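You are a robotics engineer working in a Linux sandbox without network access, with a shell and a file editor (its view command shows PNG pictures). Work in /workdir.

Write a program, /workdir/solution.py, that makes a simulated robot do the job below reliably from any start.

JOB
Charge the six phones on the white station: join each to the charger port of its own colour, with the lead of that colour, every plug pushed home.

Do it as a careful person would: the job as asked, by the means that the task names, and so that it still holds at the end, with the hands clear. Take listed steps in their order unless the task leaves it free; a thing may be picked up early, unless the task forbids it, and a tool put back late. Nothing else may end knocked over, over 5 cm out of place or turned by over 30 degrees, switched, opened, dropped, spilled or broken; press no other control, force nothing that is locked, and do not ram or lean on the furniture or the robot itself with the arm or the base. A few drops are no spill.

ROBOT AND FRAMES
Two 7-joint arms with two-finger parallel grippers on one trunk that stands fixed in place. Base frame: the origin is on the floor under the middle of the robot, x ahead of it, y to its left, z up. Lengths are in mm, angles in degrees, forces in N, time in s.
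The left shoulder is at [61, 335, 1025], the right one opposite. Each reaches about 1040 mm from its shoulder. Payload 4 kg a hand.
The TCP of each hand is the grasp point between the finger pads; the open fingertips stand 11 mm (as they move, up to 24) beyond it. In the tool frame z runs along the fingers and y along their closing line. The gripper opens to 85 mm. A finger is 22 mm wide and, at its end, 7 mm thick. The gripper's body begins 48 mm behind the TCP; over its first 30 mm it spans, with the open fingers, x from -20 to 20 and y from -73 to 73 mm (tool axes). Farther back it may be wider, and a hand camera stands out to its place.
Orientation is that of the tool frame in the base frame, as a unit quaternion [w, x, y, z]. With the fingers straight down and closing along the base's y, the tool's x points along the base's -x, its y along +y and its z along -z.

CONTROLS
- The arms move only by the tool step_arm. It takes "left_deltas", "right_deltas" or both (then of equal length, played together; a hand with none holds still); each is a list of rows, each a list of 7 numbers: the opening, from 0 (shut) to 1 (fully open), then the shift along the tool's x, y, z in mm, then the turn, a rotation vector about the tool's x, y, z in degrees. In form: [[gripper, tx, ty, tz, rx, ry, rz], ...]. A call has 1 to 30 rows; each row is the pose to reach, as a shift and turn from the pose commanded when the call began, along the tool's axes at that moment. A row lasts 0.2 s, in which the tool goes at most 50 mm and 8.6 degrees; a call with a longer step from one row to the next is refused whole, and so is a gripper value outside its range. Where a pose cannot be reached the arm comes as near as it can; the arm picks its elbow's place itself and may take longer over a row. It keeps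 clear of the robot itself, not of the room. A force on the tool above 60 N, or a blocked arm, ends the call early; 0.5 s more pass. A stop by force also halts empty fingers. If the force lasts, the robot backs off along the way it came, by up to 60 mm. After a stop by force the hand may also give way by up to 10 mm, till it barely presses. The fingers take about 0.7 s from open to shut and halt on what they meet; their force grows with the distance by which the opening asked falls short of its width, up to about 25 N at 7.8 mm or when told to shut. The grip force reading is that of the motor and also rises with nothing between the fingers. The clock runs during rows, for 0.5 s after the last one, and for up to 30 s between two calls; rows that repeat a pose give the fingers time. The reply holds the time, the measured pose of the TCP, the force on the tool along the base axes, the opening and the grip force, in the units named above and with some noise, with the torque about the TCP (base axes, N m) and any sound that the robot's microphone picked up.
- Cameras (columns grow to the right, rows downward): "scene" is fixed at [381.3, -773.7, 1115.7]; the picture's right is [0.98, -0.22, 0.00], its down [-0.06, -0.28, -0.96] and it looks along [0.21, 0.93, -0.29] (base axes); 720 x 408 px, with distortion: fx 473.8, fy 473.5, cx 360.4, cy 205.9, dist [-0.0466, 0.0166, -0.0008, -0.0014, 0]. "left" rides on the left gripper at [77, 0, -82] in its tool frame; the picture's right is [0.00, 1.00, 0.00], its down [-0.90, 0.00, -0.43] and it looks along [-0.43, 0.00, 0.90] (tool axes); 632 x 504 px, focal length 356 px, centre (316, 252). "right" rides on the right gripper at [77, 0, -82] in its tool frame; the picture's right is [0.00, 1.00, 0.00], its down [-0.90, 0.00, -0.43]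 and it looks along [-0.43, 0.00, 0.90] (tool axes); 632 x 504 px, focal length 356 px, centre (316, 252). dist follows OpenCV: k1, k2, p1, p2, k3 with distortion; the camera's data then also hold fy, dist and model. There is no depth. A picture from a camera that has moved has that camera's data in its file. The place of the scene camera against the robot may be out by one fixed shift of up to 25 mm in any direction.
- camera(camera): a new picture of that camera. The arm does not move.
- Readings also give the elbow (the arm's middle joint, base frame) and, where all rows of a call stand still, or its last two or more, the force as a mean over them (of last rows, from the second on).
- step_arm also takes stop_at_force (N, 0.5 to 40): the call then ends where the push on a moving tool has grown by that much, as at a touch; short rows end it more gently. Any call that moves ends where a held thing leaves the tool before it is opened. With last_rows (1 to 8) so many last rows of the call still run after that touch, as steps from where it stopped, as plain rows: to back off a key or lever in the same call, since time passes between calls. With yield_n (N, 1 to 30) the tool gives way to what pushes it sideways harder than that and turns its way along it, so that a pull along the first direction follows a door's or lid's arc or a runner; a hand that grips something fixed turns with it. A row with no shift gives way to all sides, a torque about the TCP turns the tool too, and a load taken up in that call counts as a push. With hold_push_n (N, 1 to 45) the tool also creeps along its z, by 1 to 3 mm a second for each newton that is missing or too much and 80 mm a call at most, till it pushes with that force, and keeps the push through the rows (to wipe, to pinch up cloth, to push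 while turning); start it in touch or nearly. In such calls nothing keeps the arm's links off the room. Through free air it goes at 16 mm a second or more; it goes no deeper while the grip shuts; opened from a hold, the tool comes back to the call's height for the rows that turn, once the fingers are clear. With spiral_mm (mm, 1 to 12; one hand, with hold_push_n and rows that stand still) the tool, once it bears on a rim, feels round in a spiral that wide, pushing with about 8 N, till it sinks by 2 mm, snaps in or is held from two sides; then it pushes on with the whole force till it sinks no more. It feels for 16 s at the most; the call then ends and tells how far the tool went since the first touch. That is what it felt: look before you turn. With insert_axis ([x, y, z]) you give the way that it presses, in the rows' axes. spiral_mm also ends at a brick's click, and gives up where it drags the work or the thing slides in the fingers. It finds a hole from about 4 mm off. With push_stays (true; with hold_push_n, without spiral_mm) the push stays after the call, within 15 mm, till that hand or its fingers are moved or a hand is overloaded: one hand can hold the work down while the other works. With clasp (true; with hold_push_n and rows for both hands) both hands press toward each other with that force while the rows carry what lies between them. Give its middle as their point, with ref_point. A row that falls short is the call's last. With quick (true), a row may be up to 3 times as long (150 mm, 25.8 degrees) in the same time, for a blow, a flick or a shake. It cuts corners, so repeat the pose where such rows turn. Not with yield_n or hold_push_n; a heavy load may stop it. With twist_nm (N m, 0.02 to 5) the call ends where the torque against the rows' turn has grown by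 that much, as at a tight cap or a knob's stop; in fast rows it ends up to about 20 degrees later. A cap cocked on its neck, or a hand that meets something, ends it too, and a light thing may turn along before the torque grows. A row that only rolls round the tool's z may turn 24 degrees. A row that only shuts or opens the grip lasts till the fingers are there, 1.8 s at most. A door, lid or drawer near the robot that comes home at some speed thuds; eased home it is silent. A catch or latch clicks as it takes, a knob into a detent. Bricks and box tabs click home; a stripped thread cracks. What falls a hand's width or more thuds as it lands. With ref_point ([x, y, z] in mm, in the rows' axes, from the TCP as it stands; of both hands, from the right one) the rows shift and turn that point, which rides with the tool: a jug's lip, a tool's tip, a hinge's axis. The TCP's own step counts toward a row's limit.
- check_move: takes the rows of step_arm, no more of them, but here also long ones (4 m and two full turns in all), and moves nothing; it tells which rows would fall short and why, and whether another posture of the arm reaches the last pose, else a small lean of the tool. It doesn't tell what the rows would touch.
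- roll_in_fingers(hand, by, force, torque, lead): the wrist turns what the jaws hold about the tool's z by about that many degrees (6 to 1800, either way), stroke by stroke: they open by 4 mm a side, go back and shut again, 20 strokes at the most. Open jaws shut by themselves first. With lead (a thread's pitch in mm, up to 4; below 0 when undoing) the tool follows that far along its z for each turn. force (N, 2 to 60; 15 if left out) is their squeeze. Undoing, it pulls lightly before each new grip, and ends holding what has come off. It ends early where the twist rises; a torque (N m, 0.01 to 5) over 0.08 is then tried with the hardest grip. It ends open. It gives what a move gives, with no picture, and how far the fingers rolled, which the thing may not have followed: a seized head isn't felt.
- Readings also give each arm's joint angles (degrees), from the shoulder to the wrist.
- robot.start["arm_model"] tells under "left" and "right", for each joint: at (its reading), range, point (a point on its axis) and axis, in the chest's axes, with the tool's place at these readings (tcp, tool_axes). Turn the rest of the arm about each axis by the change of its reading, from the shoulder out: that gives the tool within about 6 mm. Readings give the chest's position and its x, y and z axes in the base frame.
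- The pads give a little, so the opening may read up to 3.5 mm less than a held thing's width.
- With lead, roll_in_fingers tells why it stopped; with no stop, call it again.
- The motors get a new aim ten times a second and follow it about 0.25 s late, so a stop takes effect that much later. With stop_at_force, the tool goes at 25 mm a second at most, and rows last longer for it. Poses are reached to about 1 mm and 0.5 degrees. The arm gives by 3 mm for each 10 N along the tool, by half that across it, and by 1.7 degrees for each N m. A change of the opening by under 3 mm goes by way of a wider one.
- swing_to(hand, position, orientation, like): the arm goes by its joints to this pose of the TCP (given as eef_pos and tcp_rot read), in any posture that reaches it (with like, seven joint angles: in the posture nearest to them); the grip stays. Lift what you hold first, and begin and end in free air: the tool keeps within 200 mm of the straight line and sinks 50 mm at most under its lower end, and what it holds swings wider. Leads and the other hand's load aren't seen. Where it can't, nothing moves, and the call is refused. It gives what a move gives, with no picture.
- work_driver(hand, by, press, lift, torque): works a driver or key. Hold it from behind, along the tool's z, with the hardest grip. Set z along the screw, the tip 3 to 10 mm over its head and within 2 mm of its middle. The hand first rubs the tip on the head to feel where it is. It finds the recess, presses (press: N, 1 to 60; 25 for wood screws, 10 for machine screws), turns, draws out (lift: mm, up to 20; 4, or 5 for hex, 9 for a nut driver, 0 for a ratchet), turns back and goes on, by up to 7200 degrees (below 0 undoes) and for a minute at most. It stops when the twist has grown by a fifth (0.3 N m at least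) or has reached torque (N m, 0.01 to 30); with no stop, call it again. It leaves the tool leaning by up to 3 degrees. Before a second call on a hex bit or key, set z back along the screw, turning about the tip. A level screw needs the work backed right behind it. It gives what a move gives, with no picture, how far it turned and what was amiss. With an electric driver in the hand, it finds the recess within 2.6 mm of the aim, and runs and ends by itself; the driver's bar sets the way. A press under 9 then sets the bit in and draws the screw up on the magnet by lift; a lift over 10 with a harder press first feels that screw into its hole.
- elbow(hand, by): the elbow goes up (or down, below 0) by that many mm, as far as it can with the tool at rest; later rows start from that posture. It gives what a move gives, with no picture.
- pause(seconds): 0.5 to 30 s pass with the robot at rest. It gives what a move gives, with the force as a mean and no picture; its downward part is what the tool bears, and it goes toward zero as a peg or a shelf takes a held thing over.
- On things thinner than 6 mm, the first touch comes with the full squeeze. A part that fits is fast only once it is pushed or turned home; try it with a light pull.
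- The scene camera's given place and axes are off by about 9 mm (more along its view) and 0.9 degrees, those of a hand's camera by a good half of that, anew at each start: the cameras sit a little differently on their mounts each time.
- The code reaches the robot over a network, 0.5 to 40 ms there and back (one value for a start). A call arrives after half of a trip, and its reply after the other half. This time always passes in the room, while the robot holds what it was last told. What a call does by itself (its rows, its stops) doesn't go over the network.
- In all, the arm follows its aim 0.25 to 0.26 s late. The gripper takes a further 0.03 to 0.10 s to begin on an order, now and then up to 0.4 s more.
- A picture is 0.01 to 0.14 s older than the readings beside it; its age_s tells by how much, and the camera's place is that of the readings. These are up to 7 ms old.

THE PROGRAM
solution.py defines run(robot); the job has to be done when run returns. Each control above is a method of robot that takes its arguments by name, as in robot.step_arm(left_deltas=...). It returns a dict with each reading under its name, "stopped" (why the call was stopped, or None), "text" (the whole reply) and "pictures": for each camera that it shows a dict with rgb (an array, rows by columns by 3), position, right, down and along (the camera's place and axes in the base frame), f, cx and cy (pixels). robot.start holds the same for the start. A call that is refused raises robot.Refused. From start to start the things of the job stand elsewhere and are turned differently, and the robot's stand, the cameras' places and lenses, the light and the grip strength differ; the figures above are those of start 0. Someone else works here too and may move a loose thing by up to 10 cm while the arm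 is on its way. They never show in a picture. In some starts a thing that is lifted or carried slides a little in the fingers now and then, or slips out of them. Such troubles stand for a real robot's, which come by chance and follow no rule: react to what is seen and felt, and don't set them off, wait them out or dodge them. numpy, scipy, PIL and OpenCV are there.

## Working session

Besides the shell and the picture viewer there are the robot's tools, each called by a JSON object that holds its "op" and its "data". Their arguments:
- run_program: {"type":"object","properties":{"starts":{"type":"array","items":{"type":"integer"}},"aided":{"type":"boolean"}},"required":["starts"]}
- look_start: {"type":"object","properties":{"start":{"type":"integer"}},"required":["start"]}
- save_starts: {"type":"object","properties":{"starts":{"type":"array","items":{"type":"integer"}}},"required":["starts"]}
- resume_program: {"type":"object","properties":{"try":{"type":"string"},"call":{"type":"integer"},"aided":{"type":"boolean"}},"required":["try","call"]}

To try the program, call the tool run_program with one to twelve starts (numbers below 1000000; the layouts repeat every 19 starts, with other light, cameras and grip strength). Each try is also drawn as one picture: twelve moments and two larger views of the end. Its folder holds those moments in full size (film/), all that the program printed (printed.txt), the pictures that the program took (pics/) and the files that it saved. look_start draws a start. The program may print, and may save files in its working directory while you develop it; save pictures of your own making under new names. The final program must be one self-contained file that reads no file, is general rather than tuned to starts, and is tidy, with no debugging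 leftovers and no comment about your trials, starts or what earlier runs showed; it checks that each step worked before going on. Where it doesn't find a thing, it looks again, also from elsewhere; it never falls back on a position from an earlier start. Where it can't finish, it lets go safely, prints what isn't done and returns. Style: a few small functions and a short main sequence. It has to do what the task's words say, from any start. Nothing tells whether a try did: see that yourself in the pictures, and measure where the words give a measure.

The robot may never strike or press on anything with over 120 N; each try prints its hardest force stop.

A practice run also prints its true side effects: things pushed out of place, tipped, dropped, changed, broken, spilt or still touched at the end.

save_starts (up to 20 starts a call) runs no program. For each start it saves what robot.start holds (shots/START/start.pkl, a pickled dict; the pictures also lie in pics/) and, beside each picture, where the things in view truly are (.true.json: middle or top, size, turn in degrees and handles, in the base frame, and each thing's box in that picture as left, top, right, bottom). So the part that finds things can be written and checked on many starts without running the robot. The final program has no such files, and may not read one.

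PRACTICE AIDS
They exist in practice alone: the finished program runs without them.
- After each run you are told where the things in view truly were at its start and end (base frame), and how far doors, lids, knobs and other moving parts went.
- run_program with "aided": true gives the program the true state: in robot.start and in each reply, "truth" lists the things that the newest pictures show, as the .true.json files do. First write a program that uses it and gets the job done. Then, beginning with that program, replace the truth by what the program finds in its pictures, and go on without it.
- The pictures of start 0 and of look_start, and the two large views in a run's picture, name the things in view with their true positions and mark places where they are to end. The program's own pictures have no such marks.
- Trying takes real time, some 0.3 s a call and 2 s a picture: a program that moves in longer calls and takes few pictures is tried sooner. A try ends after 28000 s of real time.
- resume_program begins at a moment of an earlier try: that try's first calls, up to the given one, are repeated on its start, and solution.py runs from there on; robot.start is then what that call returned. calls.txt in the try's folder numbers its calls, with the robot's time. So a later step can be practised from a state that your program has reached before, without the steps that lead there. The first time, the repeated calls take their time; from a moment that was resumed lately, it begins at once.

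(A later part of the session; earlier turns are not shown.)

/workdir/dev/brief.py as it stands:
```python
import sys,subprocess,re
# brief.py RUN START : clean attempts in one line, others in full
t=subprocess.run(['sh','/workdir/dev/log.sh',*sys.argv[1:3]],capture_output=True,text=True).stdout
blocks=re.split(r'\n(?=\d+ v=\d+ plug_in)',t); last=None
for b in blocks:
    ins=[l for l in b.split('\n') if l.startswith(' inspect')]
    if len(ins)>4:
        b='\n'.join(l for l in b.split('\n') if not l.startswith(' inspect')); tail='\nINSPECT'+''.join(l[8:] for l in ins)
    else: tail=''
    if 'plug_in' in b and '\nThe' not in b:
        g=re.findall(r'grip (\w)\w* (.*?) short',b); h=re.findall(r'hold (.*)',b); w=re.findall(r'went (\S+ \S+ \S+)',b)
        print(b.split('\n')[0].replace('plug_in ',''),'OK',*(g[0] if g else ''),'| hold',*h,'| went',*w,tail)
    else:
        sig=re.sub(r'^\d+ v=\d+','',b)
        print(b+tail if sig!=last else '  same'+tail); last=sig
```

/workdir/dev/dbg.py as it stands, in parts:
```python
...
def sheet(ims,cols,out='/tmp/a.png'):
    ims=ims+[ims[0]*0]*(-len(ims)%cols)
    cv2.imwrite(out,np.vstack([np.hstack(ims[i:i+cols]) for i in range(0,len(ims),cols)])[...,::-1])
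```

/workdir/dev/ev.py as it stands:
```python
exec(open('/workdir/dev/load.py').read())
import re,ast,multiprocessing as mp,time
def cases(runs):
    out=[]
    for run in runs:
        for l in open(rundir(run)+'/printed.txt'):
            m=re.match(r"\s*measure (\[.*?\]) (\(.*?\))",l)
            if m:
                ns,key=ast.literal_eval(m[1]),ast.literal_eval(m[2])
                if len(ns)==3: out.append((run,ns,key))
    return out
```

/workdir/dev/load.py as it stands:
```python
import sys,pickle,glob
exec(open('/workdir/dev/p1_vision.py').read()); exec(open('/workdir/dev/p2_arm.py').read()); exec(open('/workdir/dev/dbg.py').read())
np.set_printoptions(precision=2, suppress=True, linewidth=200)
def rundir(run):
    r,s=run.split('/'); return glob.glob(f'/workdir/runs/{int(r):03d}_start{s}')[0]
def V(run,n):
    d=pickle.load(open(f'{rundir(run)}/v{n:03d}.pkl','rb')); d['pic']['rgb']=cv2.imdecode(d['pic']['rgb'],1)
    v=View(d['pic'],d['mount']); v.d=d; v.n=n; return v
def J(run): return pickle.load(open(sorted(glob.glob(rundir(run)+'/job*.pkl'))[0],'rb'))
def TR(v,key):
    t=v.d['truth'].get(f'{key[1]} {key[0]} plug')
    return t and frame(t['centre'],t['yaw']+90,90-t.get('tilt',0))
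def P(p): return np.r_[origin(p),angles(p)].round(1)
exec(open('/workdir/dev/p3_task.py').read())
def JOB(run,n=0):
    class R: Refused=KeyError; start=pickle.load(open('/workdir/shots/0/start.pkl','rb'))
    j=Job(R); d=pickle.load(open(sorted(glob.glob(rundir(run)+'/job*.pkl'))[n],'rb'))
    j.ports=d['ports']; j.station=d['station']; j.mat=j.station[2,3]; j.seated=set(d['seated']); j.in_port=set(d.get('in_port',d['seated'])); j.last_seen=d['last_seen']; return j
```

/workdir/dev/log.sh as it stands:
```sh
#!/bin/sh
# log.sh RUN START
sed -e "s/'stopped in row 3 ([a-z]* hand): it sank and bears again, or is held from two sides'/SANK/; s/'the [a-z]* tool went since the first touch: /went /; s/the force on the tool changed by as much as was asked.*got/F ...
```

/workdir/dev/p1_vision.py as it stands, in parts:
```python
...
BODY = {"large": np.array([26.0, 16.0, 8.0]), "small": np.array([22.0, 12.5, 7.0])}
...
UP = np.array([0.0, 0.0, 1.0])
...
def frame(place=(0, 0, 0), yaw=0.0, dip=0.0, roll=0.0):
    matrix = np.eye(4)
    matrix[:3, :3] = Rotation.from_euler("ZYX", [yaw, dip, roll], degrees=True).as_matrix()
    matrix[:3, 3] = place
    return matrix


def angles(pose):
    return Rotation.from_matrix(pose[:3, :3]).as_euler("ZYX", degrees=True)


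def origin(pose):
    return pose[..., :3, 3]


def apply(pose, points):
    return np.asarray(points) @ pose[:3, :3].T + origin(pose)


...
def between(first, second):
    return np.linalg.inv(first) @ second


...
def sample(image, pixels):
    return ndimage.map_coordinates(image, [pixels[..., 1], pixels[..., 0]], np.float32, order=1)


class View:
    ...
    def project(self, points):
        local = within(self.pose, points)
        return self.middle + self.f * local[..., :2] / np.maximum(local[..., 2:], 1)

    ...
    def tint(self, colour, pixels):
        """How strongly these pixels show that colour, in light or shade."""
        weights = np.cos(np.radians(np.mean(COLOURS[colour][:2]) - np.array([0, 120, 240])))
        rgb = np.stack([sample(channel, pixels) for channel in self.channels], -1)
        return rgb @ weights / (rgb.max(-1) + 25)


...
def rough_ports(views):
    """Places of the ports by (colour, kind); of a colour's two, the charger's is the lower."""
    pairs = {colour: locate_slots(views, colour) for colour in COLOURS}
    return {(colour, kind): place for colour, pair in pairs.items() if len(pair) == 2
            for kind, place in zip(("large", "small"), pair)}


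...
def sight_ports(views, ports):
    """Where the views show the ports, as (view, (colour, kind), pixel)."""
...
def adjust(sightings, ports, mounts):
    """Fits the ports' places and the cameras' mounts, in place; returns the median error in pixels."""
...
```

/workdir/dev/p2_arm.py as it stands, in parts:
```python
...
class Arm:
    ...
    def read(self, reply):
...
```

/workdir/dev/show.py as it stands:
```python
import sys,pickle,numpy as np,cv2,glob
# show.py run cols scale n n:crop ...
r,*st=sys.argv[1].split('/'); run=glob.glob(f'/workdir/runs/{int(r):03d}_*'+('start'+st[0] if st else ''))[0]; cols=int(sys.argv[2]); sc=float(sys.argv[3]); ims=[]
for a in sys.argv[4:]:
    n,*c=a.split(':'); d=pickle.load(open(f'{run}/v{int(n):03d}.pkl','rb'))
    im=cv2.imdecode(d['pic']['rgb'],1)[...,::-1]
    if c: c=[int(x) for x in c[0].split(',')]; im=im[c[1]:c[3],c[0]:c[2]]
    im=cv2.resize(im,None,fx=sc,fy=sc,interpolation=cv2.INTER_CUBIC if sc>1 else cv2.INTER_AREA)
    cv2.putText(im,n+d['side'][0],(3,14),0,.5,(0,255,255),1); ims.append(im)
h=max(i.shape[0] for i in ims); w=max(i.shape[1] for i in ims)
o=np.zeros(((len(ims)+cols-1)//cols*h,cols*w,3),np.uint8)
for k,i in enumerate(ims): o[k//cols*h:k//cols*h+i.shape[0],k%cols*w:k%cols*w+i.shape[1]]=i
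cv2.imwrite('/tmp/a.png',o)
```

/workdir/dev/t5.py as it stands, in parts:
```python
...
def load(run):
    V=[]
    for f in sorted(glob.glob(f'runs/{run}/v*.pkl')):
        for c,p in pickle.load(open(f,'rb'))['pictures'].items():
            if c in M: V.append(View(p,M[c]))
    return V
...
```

```bash
cd /workdir && python3 dev/brief.py 13 9; python3 dev/brief.py 13 14 | tail -n +10
```

```text
4 v=0 survey
survey 16 12 0.10858088750035222 685.33 43.91 767.76
61 v=18 redS OK l 20.5 0 True -6 0. -7. -1. | hold -1.4 -2 -1.1 | went 8 -0.5 1.8 
84 v=22 redL OK l 24 0 True -6 0. -7. -2. | hold -0.6 -2 -0.1 | went 7.6 -0.2 1 
107 v=26 plug_in yellowS
 lay out at 625.26 -21.03 767.76 40.0
 m 27 28 29 yellowS 0.89 578.3 -97.2 772.4 89.7 0.2 -0.8 578 -98 771 90 0
 lay out at 625.26 -21.03 767.76 40.0
 grip right 20.5 0 True 0 -1. -35. 1. short 0.9 12.5
 hold 3.8 0 -0.2
TheS yellow plug: it has slid in the fingers.
 # 129 228.2 right hand out of reach approached as far as the arm can: row 5 row 5: joint 4 at its end 1 is at the shoulder; short by 5 mm and 6 degre
 set down at 635.39 113.96 767.76 15.781875925850077
 # 133 233.3 "row 7 right: FORCE"
135 v=31 yellowL OK l 24 0 True -6 -0. -7. 0. | hold -0.6 0 -0.3 | went 8 -0.3 1.5 
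159 v=35 plug_in yellowS
 m 36 37 38 yellowS 0.84 637.3 152.9 772.5 -32.5 -1.2 -10.7 636 153 773 148 0
 # 172 305.5 "row 5 left: FORCE"
 grip left 20.5 0 True 1 -1. -7. 5. short 2.6 12.3
 hold -0.6 -2 -1.0
 # 180 320.6 went 5.4 -2.2 -1.6 SANK
 pushed False -3.3
TheS yellow plug: it didnt snap home.
184 v=39 plug_in yellowS
 inspect yellowS None
 m 41 42 yellowS 0.53 654.7 171.2 789.4 27.7 10.7 83.9 658 172 790 -178 36
 m 44 45 yellowS 0.62 648.4 172.3 799.7 -46.9 -3.9 -33.4 658 172 790 -178 36
 m 44 45 46 yellowS 0.54 651.9 174.6 795.6 -48.8 0.3 -20.5 658 172 790 -178 36
TheS yellow plug: it is no longer where it was.
207 v=46 plug_in yellowS
 m 47 48 yellowS 0.6 656.2 170.8 787.3 -153.3 -13.3 83. 658 172 790 -178 36
 m 47 48 49 yellowS 0.69 658.5 172.7 788. 8.3 18.4 10.6 658 172 790 -178 36
 grip left 20.5 -24 False 24 0. -7. 0. short 0.4 0.0
TheS yellow plug: the fingers missed it.
223 v=49 plug_in yellowS
 m 50 51 yellowS 0.74 653.3 168.4 774.8 4.4 2.4 -28.2 652 168 775 178 8
 m 50 51 52 yellowS 0.74 652.4 168.9 777.3 3.3 3.3 24.4 652 168 775 178 8
 grip left 20.5 -5 True 25 11. -23. -27. short 1.7 12.4
 hold -0.4 -9 3.5
 # 244 430.4 went 19 -0.2 -0.7 SANK
 pushed False -8.1
TheS yellow plug: it didnt snap home.
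248 v=53 purpleL OK r 24 0 True -5 -0. -7. 0. | hold 0.1 0 1.1 | went 7.4 -0.2 1.4 
272 v=57 purpleS OK r 20.5 0 True -6 -0. -7. 1. | hold -0.6 -1 0.6 | went 7.1 1.2 1.5 
295 v=61 orangeL OK l 24 0 True -6 -0. -7. 1. | hold -0.8 -1 -0.6 | went 
319 v=65 plug_in orangeS
 # 321 574 left hand out of reach approached as far as the arm can: row 2 row 2: joint 4 at its end 1 is at the shoulder; short by 26 mm and 0 degrees
TheS orange plug: the hand was stopped on its way.
 # 323 576 left hand out of reach approached as far as the arm can: row 2 row 2: joint 4 at its end 1 is at the shoulder; short by 8 mm and 0 degrees
323 v=65 orangeS OK r 20.5 0 True -4 0. -7. -4. | hold -0.1 -5 -0.1 | went 7.7 1.3 1.5 
347 v=69 pinkL OK l 24 0 True -6 0. -7. -1. | hold -0.9 0 -1.1 | went 8 -0.1 1.3 
373 v=73 blueS OK l 20.5 0 True -3 1. -15. -3. | hold -0.8 -3 0.6 | went 8.1 -1.4 2.2 
399 v=77 blueL OK l 24 0 True -6 0. -7. -0. | hold -1.1 -1 -0.5 | went 8.2 -0.8 1.5 
422 v=81 plug_in pinkS
 m 82 83 84 pinkS 0.91 549.2 328.2 773.1 99.2 -0.3 0.8 550 327 771 99 0
 grip left 20.5 0 True -6 0. -7. -1. short -0 12.6
 hold -3 -2 -2.1
TheS pink plug: it has slid in the fingers.
 set down at 640.26 -21.04 767.76 19.373606773973968
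447 v=86 plug_in pinkS
 m 87 88 89 pinkS 0.81 642. -24.5 776.8 14. 11.2 58.8 639 -25 778 -16 13
 grip left 20.5 0 False 12 15. -0. -89. short -0.7 6.6
TheS pink plug: it cant be plugged in from how it lay.
 set down at 640.27 -16.04 767.76 22.738670940308257
472 v=90 plug_in pinkS
 m 91 92 93 pinkS 0.83 641.7 -15.1 778.5 26.9 13.8 72.4 641 -16 778 -5 13
 grip left 20.5 -5 False 11 7. 0. -90. short -0.3 7.1
TheS pink plug: it cant be plugged in from how it lay.
 set down at 640.27 -16.04 767.76 22.346241428392045
494 v=94 plug_in pinkS
 m 95 96 97 pinkS 0.87 644.7 -13.7 778.1 32. 12.4 66. 644 -15 778 5 13
 grip left 20.5 -13 False 15 7. 0. -90. short 0.8 7.2
TheS pink plug: it cant be plugged in from how it lay.
 set down at 640.27 -16.04 767.76 22.54645038390767
519 v=98 plug_in pinkS
 m 99 100 101 pinkS 0.89 642.7 -15. 778.1 33.5 13.8 57.9 641 -17 778 13 13
 grip left 20.5 -24 False 21 7. -0. -88. short 0.8 3.2
TheS pink plug: it cant be plugged in from how it lay.
 set down at 640.27 -11.04 767.76 22.777052663018985
544 v=102 pinkS OK r 20.5 0 True 16 5. -14. -18. | hold -1.2 -11 -0.6 | went 7.1 0.6 1.6 
568 v=106 plug_in yellowS
 inspect yellowS None
 m 108 109 yellowS 0.7 658.3 176.8 781.9 5.1 15.4 -38. 657 176 780 -169 16
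 m 108 109 110 yellowS 0.73 658.6 176.4 781.1 4.6 15.6 -33.4 657 176 780 -169 16
 grip left 20.5 -5 True 4 -1. -15. 4. short 0.6 2.2
TheS yellow plug: it cant be plugged in from how it lay.
 set down at 640.48 203.96 767.76 21.305358126611626
 # 592 1061.3 "row 8 left: FORCE"
594 v=111 yellowS OK l 20.5 0 True 6 -0. -25. 0. | hold -0.2 -1 -0.8 | went 6.8 -2.2 1.2 
INSPECT orangeS -0.8 purpleL -1.1 purpleS -0.8 orangeL -0.6 pinkS -1.4 blueL -1.5 pinkL -0.6 blueS -1.3 redL 1.8 yellowS -1.7 yellowL -0.1 redS -0.5
655 v=127 redL OK l 24 0 True -5 -0. -15. -0. | hold | went 6.9 -0.6 2.9 
INSPECT redL 1.8 orangeS -0.9 purpleL -1.1 purpleS -0.8 orangeL -0.9 pinkS -1.8 blueL -1.6 pinkL -0.6 blueS -1.2 redL -1.5 yellowS -1.6 yellowL -0.0 redS -0.9
227 v=46 orangeS OK r 20.5 0 True -5 -0. -7. 3. | hold -1.2 3 -1.2 | went 6.8 -0.2 1.2 
250 v=50 plug_in pinkL
 lay out at 525.49 300.06 767.69 40.0
 m 51 52 53 pinkL 0.89 503.3 306.7 772.7 90.1 0.2 -0.7 503 307 772 90 0
 lay out at 525.49 300.06 767.69 40.0
 # 285 force left -2.6 -0.5 4.2 501.4 304.3 793.2
 grip left 24 0 True -6 -0. -7. 1. short -0.4 15.9
 hold -2 3 -4.0
TheL pink plug: it has slid in the fingers.
 set down at 604.83 74.82 767.69 24.198128940333202
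 # 294 505.1 "row 6 left: FORCE"
296 v=55 pinkL OK l 24 0 True -4 1. -7. -6. | hold -0.4 -2 -0.1 | went 7.9 -0.1 1.1 
319 v=59 blueS OK l 20.5 0 True -4 0. -7. -3. | hold -0.1 -4 1.6 | went 7.3 3.4 3.6 
362 v=63 plug_in blueL
 m 64 65 66 blueL 0.88 562.4 309.4 775.4 79.8 0.9 -89.7 562 309 776 106 0
 grip right 24 0 False 14 -35. -0. 90. short -0.7 7.8
TheL blue plug: it cant be plugged in from how it lay.
 # 380 627 right hand out of reach approached as far as the arm can: row 4 row 4: joint 4 at its end 1 is at the shoulder; short by 5 mm and 3 degrees
 set down at 585.43 279.88 767.69 10.971722123088314
386 v=67 plug_in blueL
 m 68 69 70 blueL 0.89 587.1 283.5 777.3 63. 5.3 53.9 587 284 778 -124 5
 grip left 24 -5 False 20 7. -1. -84. short 0.1 7.9
TheL blue plug: it cant be plugged in from how it lay.
 set down at 585.4 269.88 767.69 12.034123620422093
412 v=71 blueL OK l 24 0 True 19 2. -7. -20. | hold -0.8 -6 -1.2 | went 8.5 0.1 1.2 
435 v=75 plug_in pinkS
 m 76 77 78 pinkS 0.87 548.8 266.2 774.1 93.8 0.5 -87.6 548 265 774 -175 -1
 grip right 20.5 0 False 13 -25. -1. 88. short -0.1 6.8
TheS pink plug: it cant be plugged in from how it lay.
 # 452 758.7 right hand out of reach approached as far as the arm can: row 4 row 4: joint 4 at its end 1 is at the shoulder; short by 7 mm and 3 degre
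 set down at 555.33 244.97 767.69 12.220498720344484
458 v=79 plug_in pinkS
 m 80 81 pinkS 0 None 560 245 775 92 1
 m 82 83 pinkS 0 None 560 245 775 92 1
 m 82 84 pinkS 0 None 560 245 775 92 1
 m 85 86 pinkS 0 None 560 245 775 92 1
 m 87 88 pinkS 0 None 560 245 775 92 1
TheS pink plug: it is nowhere to be seen.
495 v=90 plug_in pinkS
 m 91 92 93 pinkS 0.89 559.9 246.1 775.1 93.9 3.3 60.8 560 245 775 92 1
 grip left 20.5 -5 False 19 7. -2. -76. short -0.5 7.3
TheS pink plug: it cant be plugged in from how it lay.
 set down at 560.29 229.95 767.69 12.763807114478418
521 v=94 plug_in pinkS
 m 95 96 97 pinkS 0.91 566.2 231.7 775.1 98.9 2.6 48.5 566 230 776 96 3
 grip left 20.5 -13 False 28 7. -2. -69. short -0.6 7.0
TheS pink plug: it cant be plugged in from how it lay.
 set down at 565.26 219.94 767.69 13.520940103582568
543 v=98 plug_in pinkS
 m 99 100 101 pinkS 0.87 569.4 222.8 775.9 99.3 4.6 47.2 569 222 776 94 5
 grip left 20.5 10 False 28 7. -3. -69. short 0.2 7.2
TheS pink plug: it cant be plugged in from how it lay.
 set down at 565.24 214.94 767.69 13.86627055622999
565 v=102 pinkS OK l 20.5 0 True 18 2. -7. -21. | hold 0.1 -14 1.3 | went 7.5 0.2 1.9 
INSPECT orangeS -1.9 purpleL -1.2 purpleS -1.1 orangeL -1.0 pinkS -1.4 blueL -1.3 pinkL -0.8 blueS -1.0 redL -0.7 yellowS -2.1 yellowL -0.3 redS 7.0
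626 v=118 plug_in redS
 inspect redS 3.4
 grip left 20.5 0 True -7 0. -7. -0. short 0.5 12.3
 # 635 1031.4 went 4 -1.9 2.7
 pushed False 1.6
TheS red plug: it didnt snap home.
639 v=119 redS OK l 20.5 -5 True -4 0. -7. -0. | hold | went 0.2 2.2 -0.4 
INSPECT redS -2.3 orangeS -1.6 purpleL -1.1 purpleS -1.0 orangeL -0.9 pinkS -1.1 blueL -1.3 pinkL -0.5 blueS -1.5 redL -1.2 yellowS -2.3 yellowL -0.9 redS -2.1
```

```bash
cd /workdir && python3 dev/brief.py 13 13 | head -110
```

```text
4 v=0 survey
survey 16 12 0.11420249638038626 649.24 -80.47 767.38
60 v=18 redS OK r 20.5 0 True -4 -0. -15. 1. | hold -1 0 -0.4 | went 6.8 1 1.5 
83 v=22 redL OK r 24 0 True -6 -0. -7. 1. | hold -1.9 0 -1.3 | went 7.6 0.6 0.9 
106 v=26 yellowS OK r 20.5 0 True -3 1. -7. -5. | hold -1.4 -5 -0.6 | went 6.8 0.2 1.3 
131 v=30 yellowL OK r 24 0 True -6 -0. -7. 0. | hold -1.5 0 -1.1 | went 7.7 0.5 1.3 
154 v=34 purpleL OK r 24 0 True -6 -0. -7. 0. | hold -1.4 0 -0.2 | went 7.9 0.1 1.1 
177 v=38 purpleS OK r 20.5 0 True -5 0. -7. -1. | hold -0.5 -2 0.4 | went 6.7 0.3 0.7 
200 v=42 orangeL OK r 24 0 True 4 0. -7. -1. | hold -1 -2 -0.6 | went 7.9 0.3 1.3 
223 v=46 orangeS OK r 20.5 0 True -5 -0. -7. 3. | hold -1.7 2 -1.6 | went 7.9 -0.6 1.7 
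246 v=50 pinkL OK l 24 0 True -6 -0. -7. 1. | hold -0.1 1 -0.7 | went 9.6 0.6 1.3 
272 v=54 blueS OK l 20.5 0 True -3 0. -7. -3. | hold 0.6 -4 2.8 | went 5.9 1.6 0.3 
315 v=58 plug_in blueL
 m 59 60 61 blueL 0.87 559.4 209.1 775.3 71.9 0.9 -89.8 559 210 776 -48 0
 grip right 24 0 False 10 -15. -0. 90. short -0.1 7.9
TheL blue plug: it cant be plugged in from how it lay.
 # 332 570.3 right hand out of reach approached as far as the arm can: row 4 row 4: joint 4 at its end 1 is at the shoulder; short by 4 mm and 1 degre
 set down at 565.04 174.79 767.38 10.800133224595008
338 v=62 plug_in blueL
 m 63 64 65 blueL 0.86 568.6 172.8 775.6 50.5 3.1 -89.7 568 173 777 141 4
 grip right 24 -5 False 11 -7. -0. 90. short 0.9 8.1
TheL blue plug: it cant be plugged in from how it lay.
 set down at 569.98 154.78 767.38 12.503308752977784
362 v=66 plug_in blueL
 m 67 68 69 blueL 0.86 566.2 153.9 775.5 42.3 0.6 73.8 566 154 777 -138 0
 grip left 24 10 False 17 7. 0. -90. short -0.1 8.1
TheL blue plug: it cant be plugged in from how it lay.
 set down at 564.93 139.79 767.38 13.423851500656669
388 v=70 plug_in blueL
 m 71 72 73 blueL 0.87 562.9 139. 775.8 38.6 0.9 70.4 563 140 777 -141 0
 grip left 24 -13 False 19 7. -0. -90. short -0.3 8.2
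TheL blue plug: it cant be plugged in from how it lay.
 set down at 569.93 139.78 767.38 13.531044317468222
413 v=74 plug_in blueL
 m 75 76 77 blueL 0.86 570.4 137.7 777.6 28.8 10.7 89.6 570 138 778 118 11
 grip left 24 0 False 21 7. -0. -90. short -0.3 8.0
TheL blue plug: it cant be plugged in from how it lay.
 set down at 579.92 134.75 767.38 13.832293054508202
435 v=78 pinkS OK l 20.5 0 True -4 0. -15. -1. | hold 0 -3 0.7 | went 
458 v=82 plug_in blueL
 m 83 84 85 blueL 0.92 592.2 118.2 776.1 47.6 23.1 -3.4 591 119 777 49 21
 grip left 24 -5 True 12 -1. -15. 4. short 0.6 16.2
 # 474 816.4 heard: pop
 hold 0.5 3 1.0
 # 479 828.6 went 5.8 0.3 2.9 SANK
 pushed False 2.4
 # 481 831.2 stops so far: 1 the hardest at 60 N row 5 left: the force on the tool passed its limit at 60 N the readings are from after the stop
TheL blue plug: it didnt snap home.
 # 482 832.3 stops so far: 1 the hardest at 60 N
 # 483 834.2 stops so far: 1 the hardest at 60 N
483 v=86 plug_in blueL
 # 484 839.9 stops so far: 1 the hardest at 60 N
 # 486 844.4 stops so far: 1 the hardest at 60 N
 inspect blueL -1.7
 # 489 845.9 stops so far: 1 the hardest at 60 N
 # 490 848.4 stops so far: 1 the hardest at 60 N
 # 491 850 stops so far: 1 the hardest at 60 N "row 5 right: FORCE"
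 grip right 24 -5 True 8 -0. -7. 0. short 9.8 23.6
TheL blue plug: the fingers missed it.
 # 492 851.1 stops so far: 1 the hardest at 60 N
 # 493 853.1 stops so far: 1 the hardest at 60 N
493 v=87 plug_in blueL
 # 495 854.6 stops so far: 1 the hardest at 60 N
 inspect blueL 1.5
 # 498 855.9 stops so far: 1 the hardest at 60 N
 # 499 858.4 stops so far: 1 the hardest at 60 N
 # 500 860.1 stops so far: 1 the hardest at 60 N "row 6 right: FORCE"
 # 500 force right -0.4 -1.2 4.3 626.7 -113.3 815.4
 grip right 24 0 True 19 -0. -15. 0. short 7.1 23.6
TheL blue plug: the fingers missed it.
 # 501 861.2 stops so far: 1 the hardest at 60 N
 # 501 force right -0.5 -0.4 4.4 626.7 -113.3 815.4
 # 502 863.3 stops so far: 1 the hardest at 60 N
502 v=88 blueL OK r 24 -24 False 20 -0. -7. 0. | hold | went 5.5 4.3 1.3 
INSPECT blueL -2.4 orangeS -2.2 purpleL -1.5 purpleS -1.5 orangeL -0.9 pinkS 1.9 blueL None pinkL -0.3 blueS -1.1 redL 0.2 yellowS -1.2 yellowL 0.3 redS None
556 v=103 plug_in redS
 # 558 920.4 stops so far: 1 the hardest at 60 N
 # 561 923.4 stops so far: 1 the hardest at 60 N
 m 104 105 redS 0.51 645.9 18.8 791. 11.1 -16.8 -6.2 610 42 777 70 28
 # 564 927.2 stops so far: 1 the hardest at 60 N
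 # 567 930.2 stops so far: 1 the hardest at 60 N
 m 106 107 redS 0.53 638.2 17.7 798.2 -13.8 -32.5 -29.5 610 42 777 70 28
 # 570 934.6 stops so far: 1 the hardest at 60 N
 # 573 938.2 stops so far: 1 the hardest at 60 N
 m 108 109 redS 0 None 610 42 777 70 28
 # 576 940.8 stops so far: 1 the hardest at 60 N
 # 579 943.6 stops so far: 1 the hardest at 60 N
 m 110 111 redS 0.56 612. 41.1 774. 85.4 11.3 72.9 610 42 777 70 28
TheS red plug: no hand reaches it.
 # 581 947 stops so far: 1 the hardest at 60 N
 # 582 948.5 stops so far: 1 the hardest at 60 N
582 v=111 plug_in redS
 # 584 951 stops so far: 1 the hardest at 60 N
 # 587 954.2 stops so far: 1 the hardest at 60 N
 m 112 113 redS 0 None 610 42 777 70 28
 # 590 956.8 stops so far: 1 the hardest at 60 N
 # 593 959.7 stops so far: 1 the hardest at 60 N
 m 114 115 redS 0.52 646. 21.7 788.9 -8.6 -25.6 -7.8 610 42 777 70 28
 # 596 963.5 stops so far: 1 the hardest at 60 N
 # 599 966.7 stops so far: 1 the hardest at 60 N
 m 116 117 redS 0.52 625.6 10.7 810.1 -4.9 -13.4 -5.4 610 42 777 70 28
 # 602 970.9 stops so far: 1 the hardest at 60 N
 # 605 974 stops so far: 1 the hardest at 60 N
 m 118 119 redS 0.77 610.1 41.7 776.4 83.6 14.4 -28.4 610 42 777 70 28
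 # 608 979.9 stops so far: 1 the hardest at 60 N
 m 118 119 120 redS 0.7 610.6 42.1 776.5 72.5 29.3 2.6 610 42 777 70 28
TheS red plug: no hand reaches it.
 # 610 985 stops so far: 1 the hardest at 60 N
 # 611 986.3 stops so far: 1 the hardest at 60 N
611 v=120 plug_in redS
```

```bash
cd /workdir && A(){ sed -n "$2p" runs/013_start$1/all.log | sed 's/None //g; s/[][,]//g; s/(1 is at the shoulder)//; s/\.[0-9] / /g' | cut -c1-${3:-170}; }; A 13 '262,284'; A 13 '303,312'; for s in 1 2 3 4 7 9 10 12 13 14; do echo $s $(grep -o "fall short.*at its end" runs/013_start$s/all.log | sed 's/.*joint//' | sort | uniq -c | tr -d '\n' | sed 's/at its end/;/g'); done
```

```text
262 459 step_arm l 503 201 811 16 -0 -0 -0 -0 43 -33 98 -143 -51 -141 
263 465 step_arm l 517 187 1096 16 -0 -0 -1 -50 47 -102 93 -140 -65 13 
264 472 step_arm l 524 -64 939 16 0 -1 0 -8 63 -82 83 -127 -56 21 
265 477 step_arm l 589 -46 866 16 -0 -1 0 19 59 -46 58 -133 -73 -60 
266 480 step_arm l 591 -47 811 16 0 -0 -0 19 62 -44 62 -131 -66 -63 
267 480 camera l 
268 482 step_arm l 610 -45 808 16 -0 0 -0 19 64 -44 57 -131 -69 -60 
269 483 step_arm l 618 -47 809 16 -1 0 0 20 65 -44 54 -131 -70 -58 
270 486 step_arm l 634 -46 810 16 -2 0 1 22 70 -45 41 -133 -79 -51 'the left tool went since the first touch: 9 0 1.3' 'heard: snap' 'stopped in row 3 (left hand): it san
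271 488 step_arm l 634 -46 810 22 0 -0 0 22 70 -45 41 -133 -79 -51 
272 490 step_arm l 634 -47 891 22 0 -0 0 24 66 -46 33 -135 -88 -48 
273 490 check_move l 
274 493 step_arm l 547 205 943 22 -0 -1 0 -14 46 -56 76 -145 -80 -41 
275 493 camera l 
276 493 check_move l 
277 496 step_arm l 586 183 862 22 0 0 1 0 43 -36 90 -132 -55 -92 
278 496 camera l 
279 496 check_move l 
280 502 step_arm l 614 191 853 20 0 -0 0 4 50 -27 71 -150 -68 -125 
281 502 camera l 
282 502 check_move l 'left hand would fall short: row 9 10 11 12 13 14 15 16 17 18 19 20 21 22 (row 9: joint 5 6 at its end ; short by 22 mm and 150 deg'
283 502 check_move l 'left hand would fall short: row 9 10 11 12 13 14 15 16 17 18 19 20 21 22 (row 9: joint 5 6 at its end ; short by 23 mm and 156 deg'
284 502 check_move l 'left hand would fall short: row 9 10 11 12 13 14 15 16 17 18 19 20 21 22 (row 9: joint 5 6 at its end ; short by 21 mm and 149 deg'
303 505 step_arm l 615 190 851 20 0 -0 0 5 50 -26 70 -150 -68 -126 
304 508 step_arm l 616 195 808 20 0 0 0 5 53 -25 73 -148 -63 -128 
305 509 step_arm l 615 199 793 20 0 -0 1 4 54 -25 74 -148 -60 -128 
306 511 step_arm l 615 198 793 12 -0 -0 -0 4 54 -25 74 -148 -61 -128 
307 512 step_arm l 616 196 813 12 -0 0 0 4 53 -25 73 -148 -63 -128 
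308 517 step_arm l 614 -35 868 12 0 1 -0 15 59 -47 57 -135 -70 -56 
309 519 step_arm l 618 -34 844 12 0 0 -0 15 61 -46 58 -135 -68 -56 
310 519 camera l 
311 520 step_arm l 638 -34 846 12 -0 1 -0 16 63 -46 52 -135 -71 -54 
312 521 step_arm l 645 -35 846 12 -0 -0 -0 16 64 -46 50 -135 -71 -52 
1 36 5, 6 ; 4 7 ;
2
3
4
7 4 4 ; 5 5, 6 ; 10 5, 6, 7 ; 17 5, 7 ;
9 1 5, 6 ;
10
12
13 20 5, 6 ; 4 6, 7 ; 8 7 ;
14 4 4 ; 32 5, 6 ; 4 5, 7 ;
```

```bash
cd /workdir && cat > dev/t9.py <<'E'
exec(open('/workdir/dev/ev.py').read())
ims=[]
for run,n in (('13/14',54),('13/13',54),('13/10',54),('13/9',30),('13/4',30),('13/9',85),('13/10',66),('13/9',39)):
    v=V(run,n); im=cv2.resize(v.rgb[250:400,256:376],None,fx=3,fy=3,interpolation=cv2.INTER_CUBIC); cv2.putText(im,f'{run} {n}',(3,14),0,.5,(0,255,255),1); ims.append(im)
    t=TR(v,v.d['key']); print(run,n,v.d['key'],None if t is None else P(between(v.d['hand'],t)))
sheet(ims,4)
E
python3 dev/t9.py
```

```text
13/14 54 ('pink', 'large') [  2.6  -0.2 -28.    1.4 -20.   -0.3]
13/13 54 ('pink', 'large') [  1.3   0.1 -21.3  -0.5   6.3  -0.7]
13/10 54 ('pink', 'large') [  0.4   0.  -21.9  -0.6   3.9  -1.7]
13/9 30 ('yellow', 'small') [ -2.5  -0.1 -27.    1.1  34.4  -0.1]
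13/4 30 ('yellow', 'small') [ -0.9   0.6 -24.8  -0.1  23.1   0.7]
13/9 85 ('pink', 'small') [ -0.2  -0.2 -23.4  -0.1   7.3   0.5]
13/10 66 ('pink', 'small') [  1.4   0.3 -22.1   0.3   5.1  -0.6]
13/9 39 ('yellow', 'small') [  -1.6   -0.2  -28.6 -176.5   29.3    5.6]
```

View /tmp/a.png

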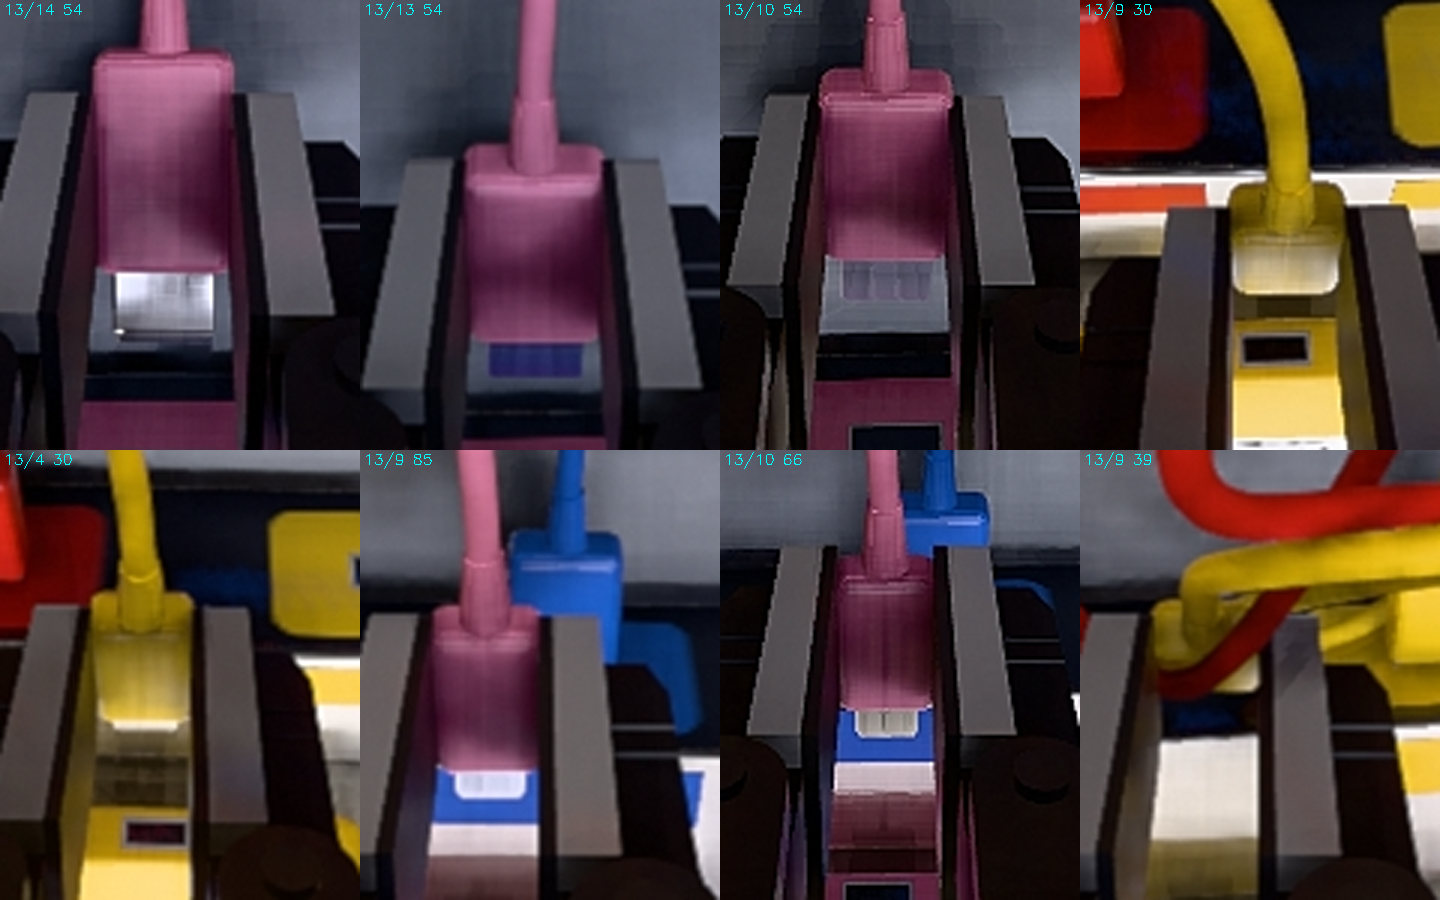

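```bash
cd /workdir && python3 dev/show.py 13/7 3 1 59:60,110,560,360 67:60,110,560,360 71:60,110,560,360 75:60,110,560,360 79:60,110,560,360 80:60,110,560,360 && cp /tmp/a.png /tmp/b.png && python3 dev/show.py 13/13 3 1 59:60,110,560,360 71:60,110,560,360 83:60,110,560,360 && python3 -c "
import cv2,numpy as np
cv2.imwrite('/tmp/a.png',np.vstack([cv2.imread('/tmp/b.png'),cv2.imread('/tmp/a.png')]))"
```

```text
(no output)
```

View /tmp/a.png

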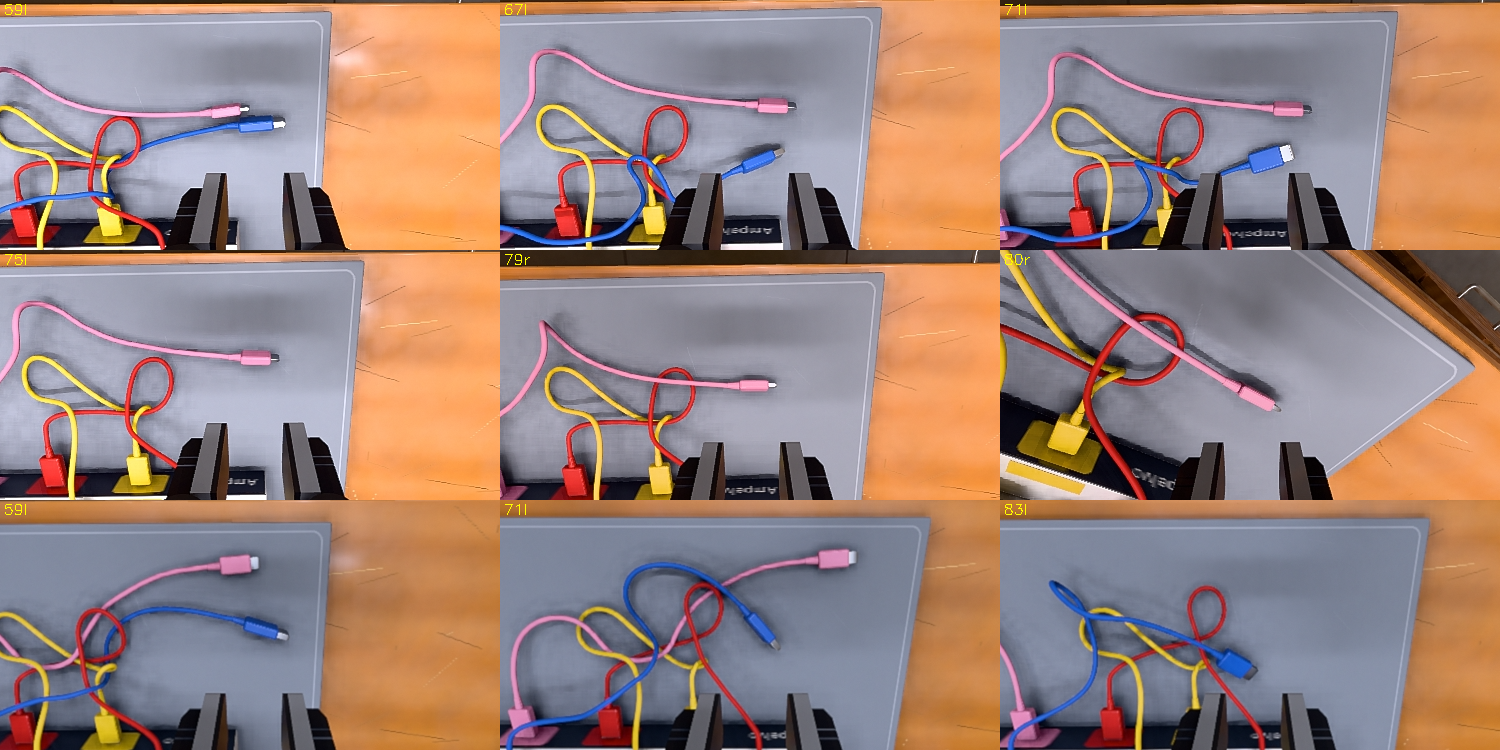

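```bash
cd /workdir && cat > dev/t9.py <<'E'
exec(open('/workdir/dev/ev.py').read())
for run in ('13/5','13/6'):
    mounts={'left':np.eye(4),'right':np.eye(4)}
    vs=[V(run,n) for n in range(1,17)]
    for v in vs: v.mount=mounts[v.d['side']]
    ports=rough_ports(vs); r0=dict(ports); s=sight_ports(vs,ports); c=collections.Counter(k for _,k,_ in s)
    e=adjust(s,ports,list(mounts.values()))
    print(run,e,[P(m) for m in mounts.values()])
    r1=rough_ports(vs); c1=collections.Counter(k for _,k,_ in sight_ports(vs,r1))
    for k in ports: print(k,c[k],r0[k].round(),ports[k].round(),r1[k].round(),c1[k])
E
python3 dev/t9.py
```

```text
13/5 0.10023426414296921 [array([  6.1,   4.8, -11.1,  -0.4,  -0.1,   0.1]), array([-2. ,  1.7,  2.7,  0. , -0.7, -0. ])]
('red', 'large') 10 [692. 121. 788.] [699. 122. 789.] [699. 122. 789.] 11
('red', 'small') 5 [722. 232. 817.] [723. 239. 824.] [722. 239. 824.] 5
('orange', 'large') 0 [540.  76. 779.] [-14811.  -2205.  16235.] [699. -82. 789.] 12
('orange', 'small') 7 [695. -79. 787.] [700. -82. 788.] [ 723. -200.  824.] 4
('yellow', 'large') 2 [700. 182. 781.] [700. 189. 788.] [699. 189. 789.] 3
('yellow', 'small') 5 [711. 151. 828.] [722. 152. 824.] [722. 151. 824.] 5
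('blue', 'large') 10 [696. -11. 786.] [699. -14. 788.] [700. -14. 788.] 10
('blue', 'small') 9 [718.  66. 824.] [722.  64. 824.] [722.  64. 824.] 8
('purple', 'large') 5 [ 691. -144.  788.] [ 700. -150.  788.] [ 700. -150.  789.] 5
('purple', 'small') 4 [ 720. -107.  822.] [ 723. -112.  824.] [ 723. -112.  824.] 4
('pink', 'large') 11 [693.  56. 790.] [699.  54. 789.] [700.  54. 788.] 11
('pink', 'small') 10 [719. -21. 821.] [722. -24. 824.] [722. -24. 824.] 10
13/6 0.07847547471667192 [array([ 3.1, -3.9,  6.5,  0.1,  0.7,  0.1]), array([ 0.9,  2.8, 17.7,  0.4,  0.3,  0.5])]
('red', 'large') 8 [590. -46. 787.] [590. -51. 789.] [590. -51. 789.] 9
('red', 'small') 4 [603.  63. 838.] [613.  67. 824.] [613.  67. 825.] 4
('orange', 'large') 8 [ 586. -262.  792.] [ 590. -255.  788.] [ 590. -255.  788.] 8
('orange', 'small') 0 [624. 264. 828.] [ -2246. -15437.   2009.] [ 612. -373.  824.] 2
('yellow', 'large') 8 [583.  14. 798.] [590.  17. 789.] [590.  17. 789.] 8
('yellow', 'small') 9 [605. -20. 833.] [613. -21. 824.] [613. -21. 824.] 9
('blue', 'large') 8 [ 589. -192.  788.] [ 590. -187.  788.] [ 590. -187.  788.] 8
('blue', 'small') 6 [ 609. -110.  830.] [ 613. -109.  824.] [ 613. -109.  824.] 6
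('purple', 'large') 5 [ 586. -332.  792.] [ 589. -322.  788.] [ 589. -323.  788.] 5
('purple', 'small') 4 [ 607. -291.  832.] [ 613. -285.  824.] [ 613. -285.  824.] 4
('pink', 'large') 8 [ 590. -119.  787.] [ 590. -119.  789.] [ 590. -119.  789.] 9
('pink', 'small') 6 [ 612. -202.  827.] [ 613. -197.  824.] [ 613. -197.  824.] 6
```

```bash
cd /workdir && cat > dev/t9.py <<'E'
exec(open('/workdir/dev/ev.py').read())
def eo(view,key,pose,end,offsets,mode):
    colour, kind = key
    half = BODY[kind] / 2 - 0.4
    across = np.outer([-1, 1], np.linspace(1, 3.5, 4) if end > 0 else np.linspace(3.6, half[1] - 1.4, 4))
    across = np.outer(across, [0, 1, 0])
    pixels = view.project(apply(pose, half * [end, 0, end] + across[:, None] + offsets))
    drop = -ndimage.gaussian_filter1d(view.tint(colour, pixels), 8, order=1)
    if mode: drop = np.maximum(drop,0) + np.linalg.norm([ndimage.gaussian_filter1d(sample(c,pixels),8,order=1) for c in view.channels],axis=0)/255*mode
    steep = (drop == ndimage.maximum_filter1d(drop, 21)) & (drop > (0.6 if mode else 0.4) * drop.max(1, keepdims=True))
    return across + offsets[steep.argmax(1)]
def one(run):
    out=[]
    for f in sorted(glob.glob(rundir(run)+'/v*.pkl')):
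        d=pickle.load(open(f,'rb'))
        if d['key'] and 11<d['width']<17.4:
            v=V(run,int(f[-7:-4])); key=d['key']; t=TR(v,key)
            if t is None: continue
            h=between(d['hand'],t)
            if np.linalg.norm(origin(h))>40: continue
            t=frame(apply(d['hand'],origin(h)*[1,0,1]),angles(d['hand'])[0])
            r=[]
            for mode in (0,2):
                fr=eo(v,key,t,1,np.outer(np.arange(-6,6,.05),UP),mode); r+=[np.median(fr[:,2]),np.degrees(np.arctan(theilslopes(fr[:,2],fr[:,1])[0]))]
            r+=[np.median(eo(v,key,t,-1,-np.outer(np.arange(-6,k,.05),UP),0)[:,2]) for k in (6,15)]
            out.append((run,v.n,key,np.array(r),angles(h)[1]))
    return out
with mp.Pool(2) as p: R=sum(p.map(one,['13/%d'%s for s in (1,2,3,4,6,7,9,10,12,13,14)]+['10/0','10/11']),[])
A=np.array([r[3] for r in R]); m=np.median(A,0); print(len(A),m,A.std(0))
for r in R:
    if (np.abs(r[3]-m)>[1.5,8,1.5,8,1.5,1.5]).any(): print(*r[:4],round(r[4]))
E
OMP_NUM_THREADS=1 python3 dev/t9.py
```

```text
136 [ 0.27 -0.5   0.26 -0.51  1.1   1.09] [1.2  3.06 1.43 3.04 1.21 1.39]
13/1 34 ('yellow', 'large') [-0.8   1.27  3.25  0.9  -0.75 -0.75] 14
13/1 80 ('pink', 'small') [ 0.22 -2.19  4.8   1.97  1.78  1.78] 17
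13/2 54 ('pink', 'large') [-0.23  0.   -0.28  0.32 -1.17 -1.17] 3
13/2 58 ('blue', 'small') [ 0.85 -4.13  1.   -4.75  2.88  2.88] 8
13/3 34 ('yellow', 'large') [-0.75 -1.59  3.32 -0.39 -0.65 -0.65] 14
13/4 38 ('purple', 'large') [-1.53 -2.61 -1.55 -2.1  -0.35 -0.35] 7
13/6 22 ('red', 'small') [1.42 0.71 4.7  0.78 2.   2.  ] 7
13/6 42 ('purple', 'small') [1.52 1.94 4.77 1.72 3.33 3.33] 7
13/7 22 ('red', 'small') [1.75 2.77 5.1  3.59 2.45 2.45] 7
13/7 42 ('purple', 'small') [1.45 0.   5.   0.   2.45 2.45] 7
13/7 58 ('blue', 'small') [2.45 0.   2.37 0.   4.2  4.2 ] 7
13/9 22 ('red', 'small') [ 1.67 -1.72  1.82 -1.61  2.7   2.7 ] 7
13/9 30 ('yellow', 'small') [5.05 0.   0.75 0.64 1.25 1.25] 34
13/9 31 ('yellow', 'small') [-2.85 -0.78 -2.8   0.    4.95  4.95] 35
13/9 39 ('yellow', 'small') [-4.88 -4.96  1.7  -0.23  1.78  1.78] 29
13/9 53 ('yellow', 'small') [  0.52 -23.62  -0.   -16.7    0.28   0.28] -22
13/9 77 ('blue', 'small') [ 0.95 -2.32  1.05 -2.44  2.68  2.68] 15
13/9 106 ('pink', 'small') [ 0.85 -8.13  0.82 -8.53  1.1   1.1 ] 13
13/9 115 ('yellow', 'small') [ 1.67 -1.07  1.6  -1.59 -2.15 -2.15] -28
13/10 58 ('blue', 'small') [ 2.2  -3.18  2.22 -3.08  4.    4.  ] 7
13/10 66 ('pink', 'small') [ 1.67 -2.18  1.4  -0.51  3.18  3.18] 5
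13/12 34 ('yellow', 'large') [-0.83 -0.87 -0.93 -0.46 -0.52 -0.52] 14
13/12 54 ('pink', 'large') [-0.55  0.   -0.7   0.   -0.65 -0.65] 7
13/13 26 ('red', 'large') [-1.93  0.97 -2.    0.   -1.4  -1.4 ] 7
13/13 34 ('yellow', 'large') [-1.3   0.   -1.38 -0.54 -0.8  -0.8 ] 7
13/13 38 ('purple', 'large') [-1.4   0.   -1.55  0.   -0.27 -0.27] 7
13/13 54 ('pink', 'large') [-0.15  1.33 -0.5   0.59 -0.82 -0.82] 6
13/13 177 ('red', 'small') [-5.43  2.77 -4.7  -5.68  2.53 -6.87] 29
13/14 22 ('red', 'small') [ 1.45 -1.72  5.2  -1.5   2.4   2.4 ] 8
13/14 54 ('pink', 'large') [ 1.62  2.54  1.7   1.59 -2.27 -2.27] -20
13/14 55 ('pink', 'large') [2.8  2.25 2.1  0.   0.25 0.25] -19
13/14 63 ('blue', 'small') [ 1.25 -3.43  3.3  -4.66  3.2   3.2 ] 8
13/14 75 ('blue', 'large') [-0.05 -3.33 -0.1  -3.04 -0.17 -0.5 ] -10
13/14 106 ('pink', 'small') [  1.6   -9.48   1.77 -10.75   1.85   1.85] 6
10/0 34 ('yellow', 'large') [ -0.5   -3.15  -0.13 -14.84   0.45   0.45] 7
10/0 58 ('blue', 'small') [ 2.6  -2.61  2.52 -2.79  3.4   3.4 ] 2
10/11 22 ('red', 'small') [-1.    0.   -1.1   0.    3.35  3.35] 8
10/11 34 ('yellow', 'small') [ 2.02 -6.38  1.95 -5.89  2.88  2.88] 4
```

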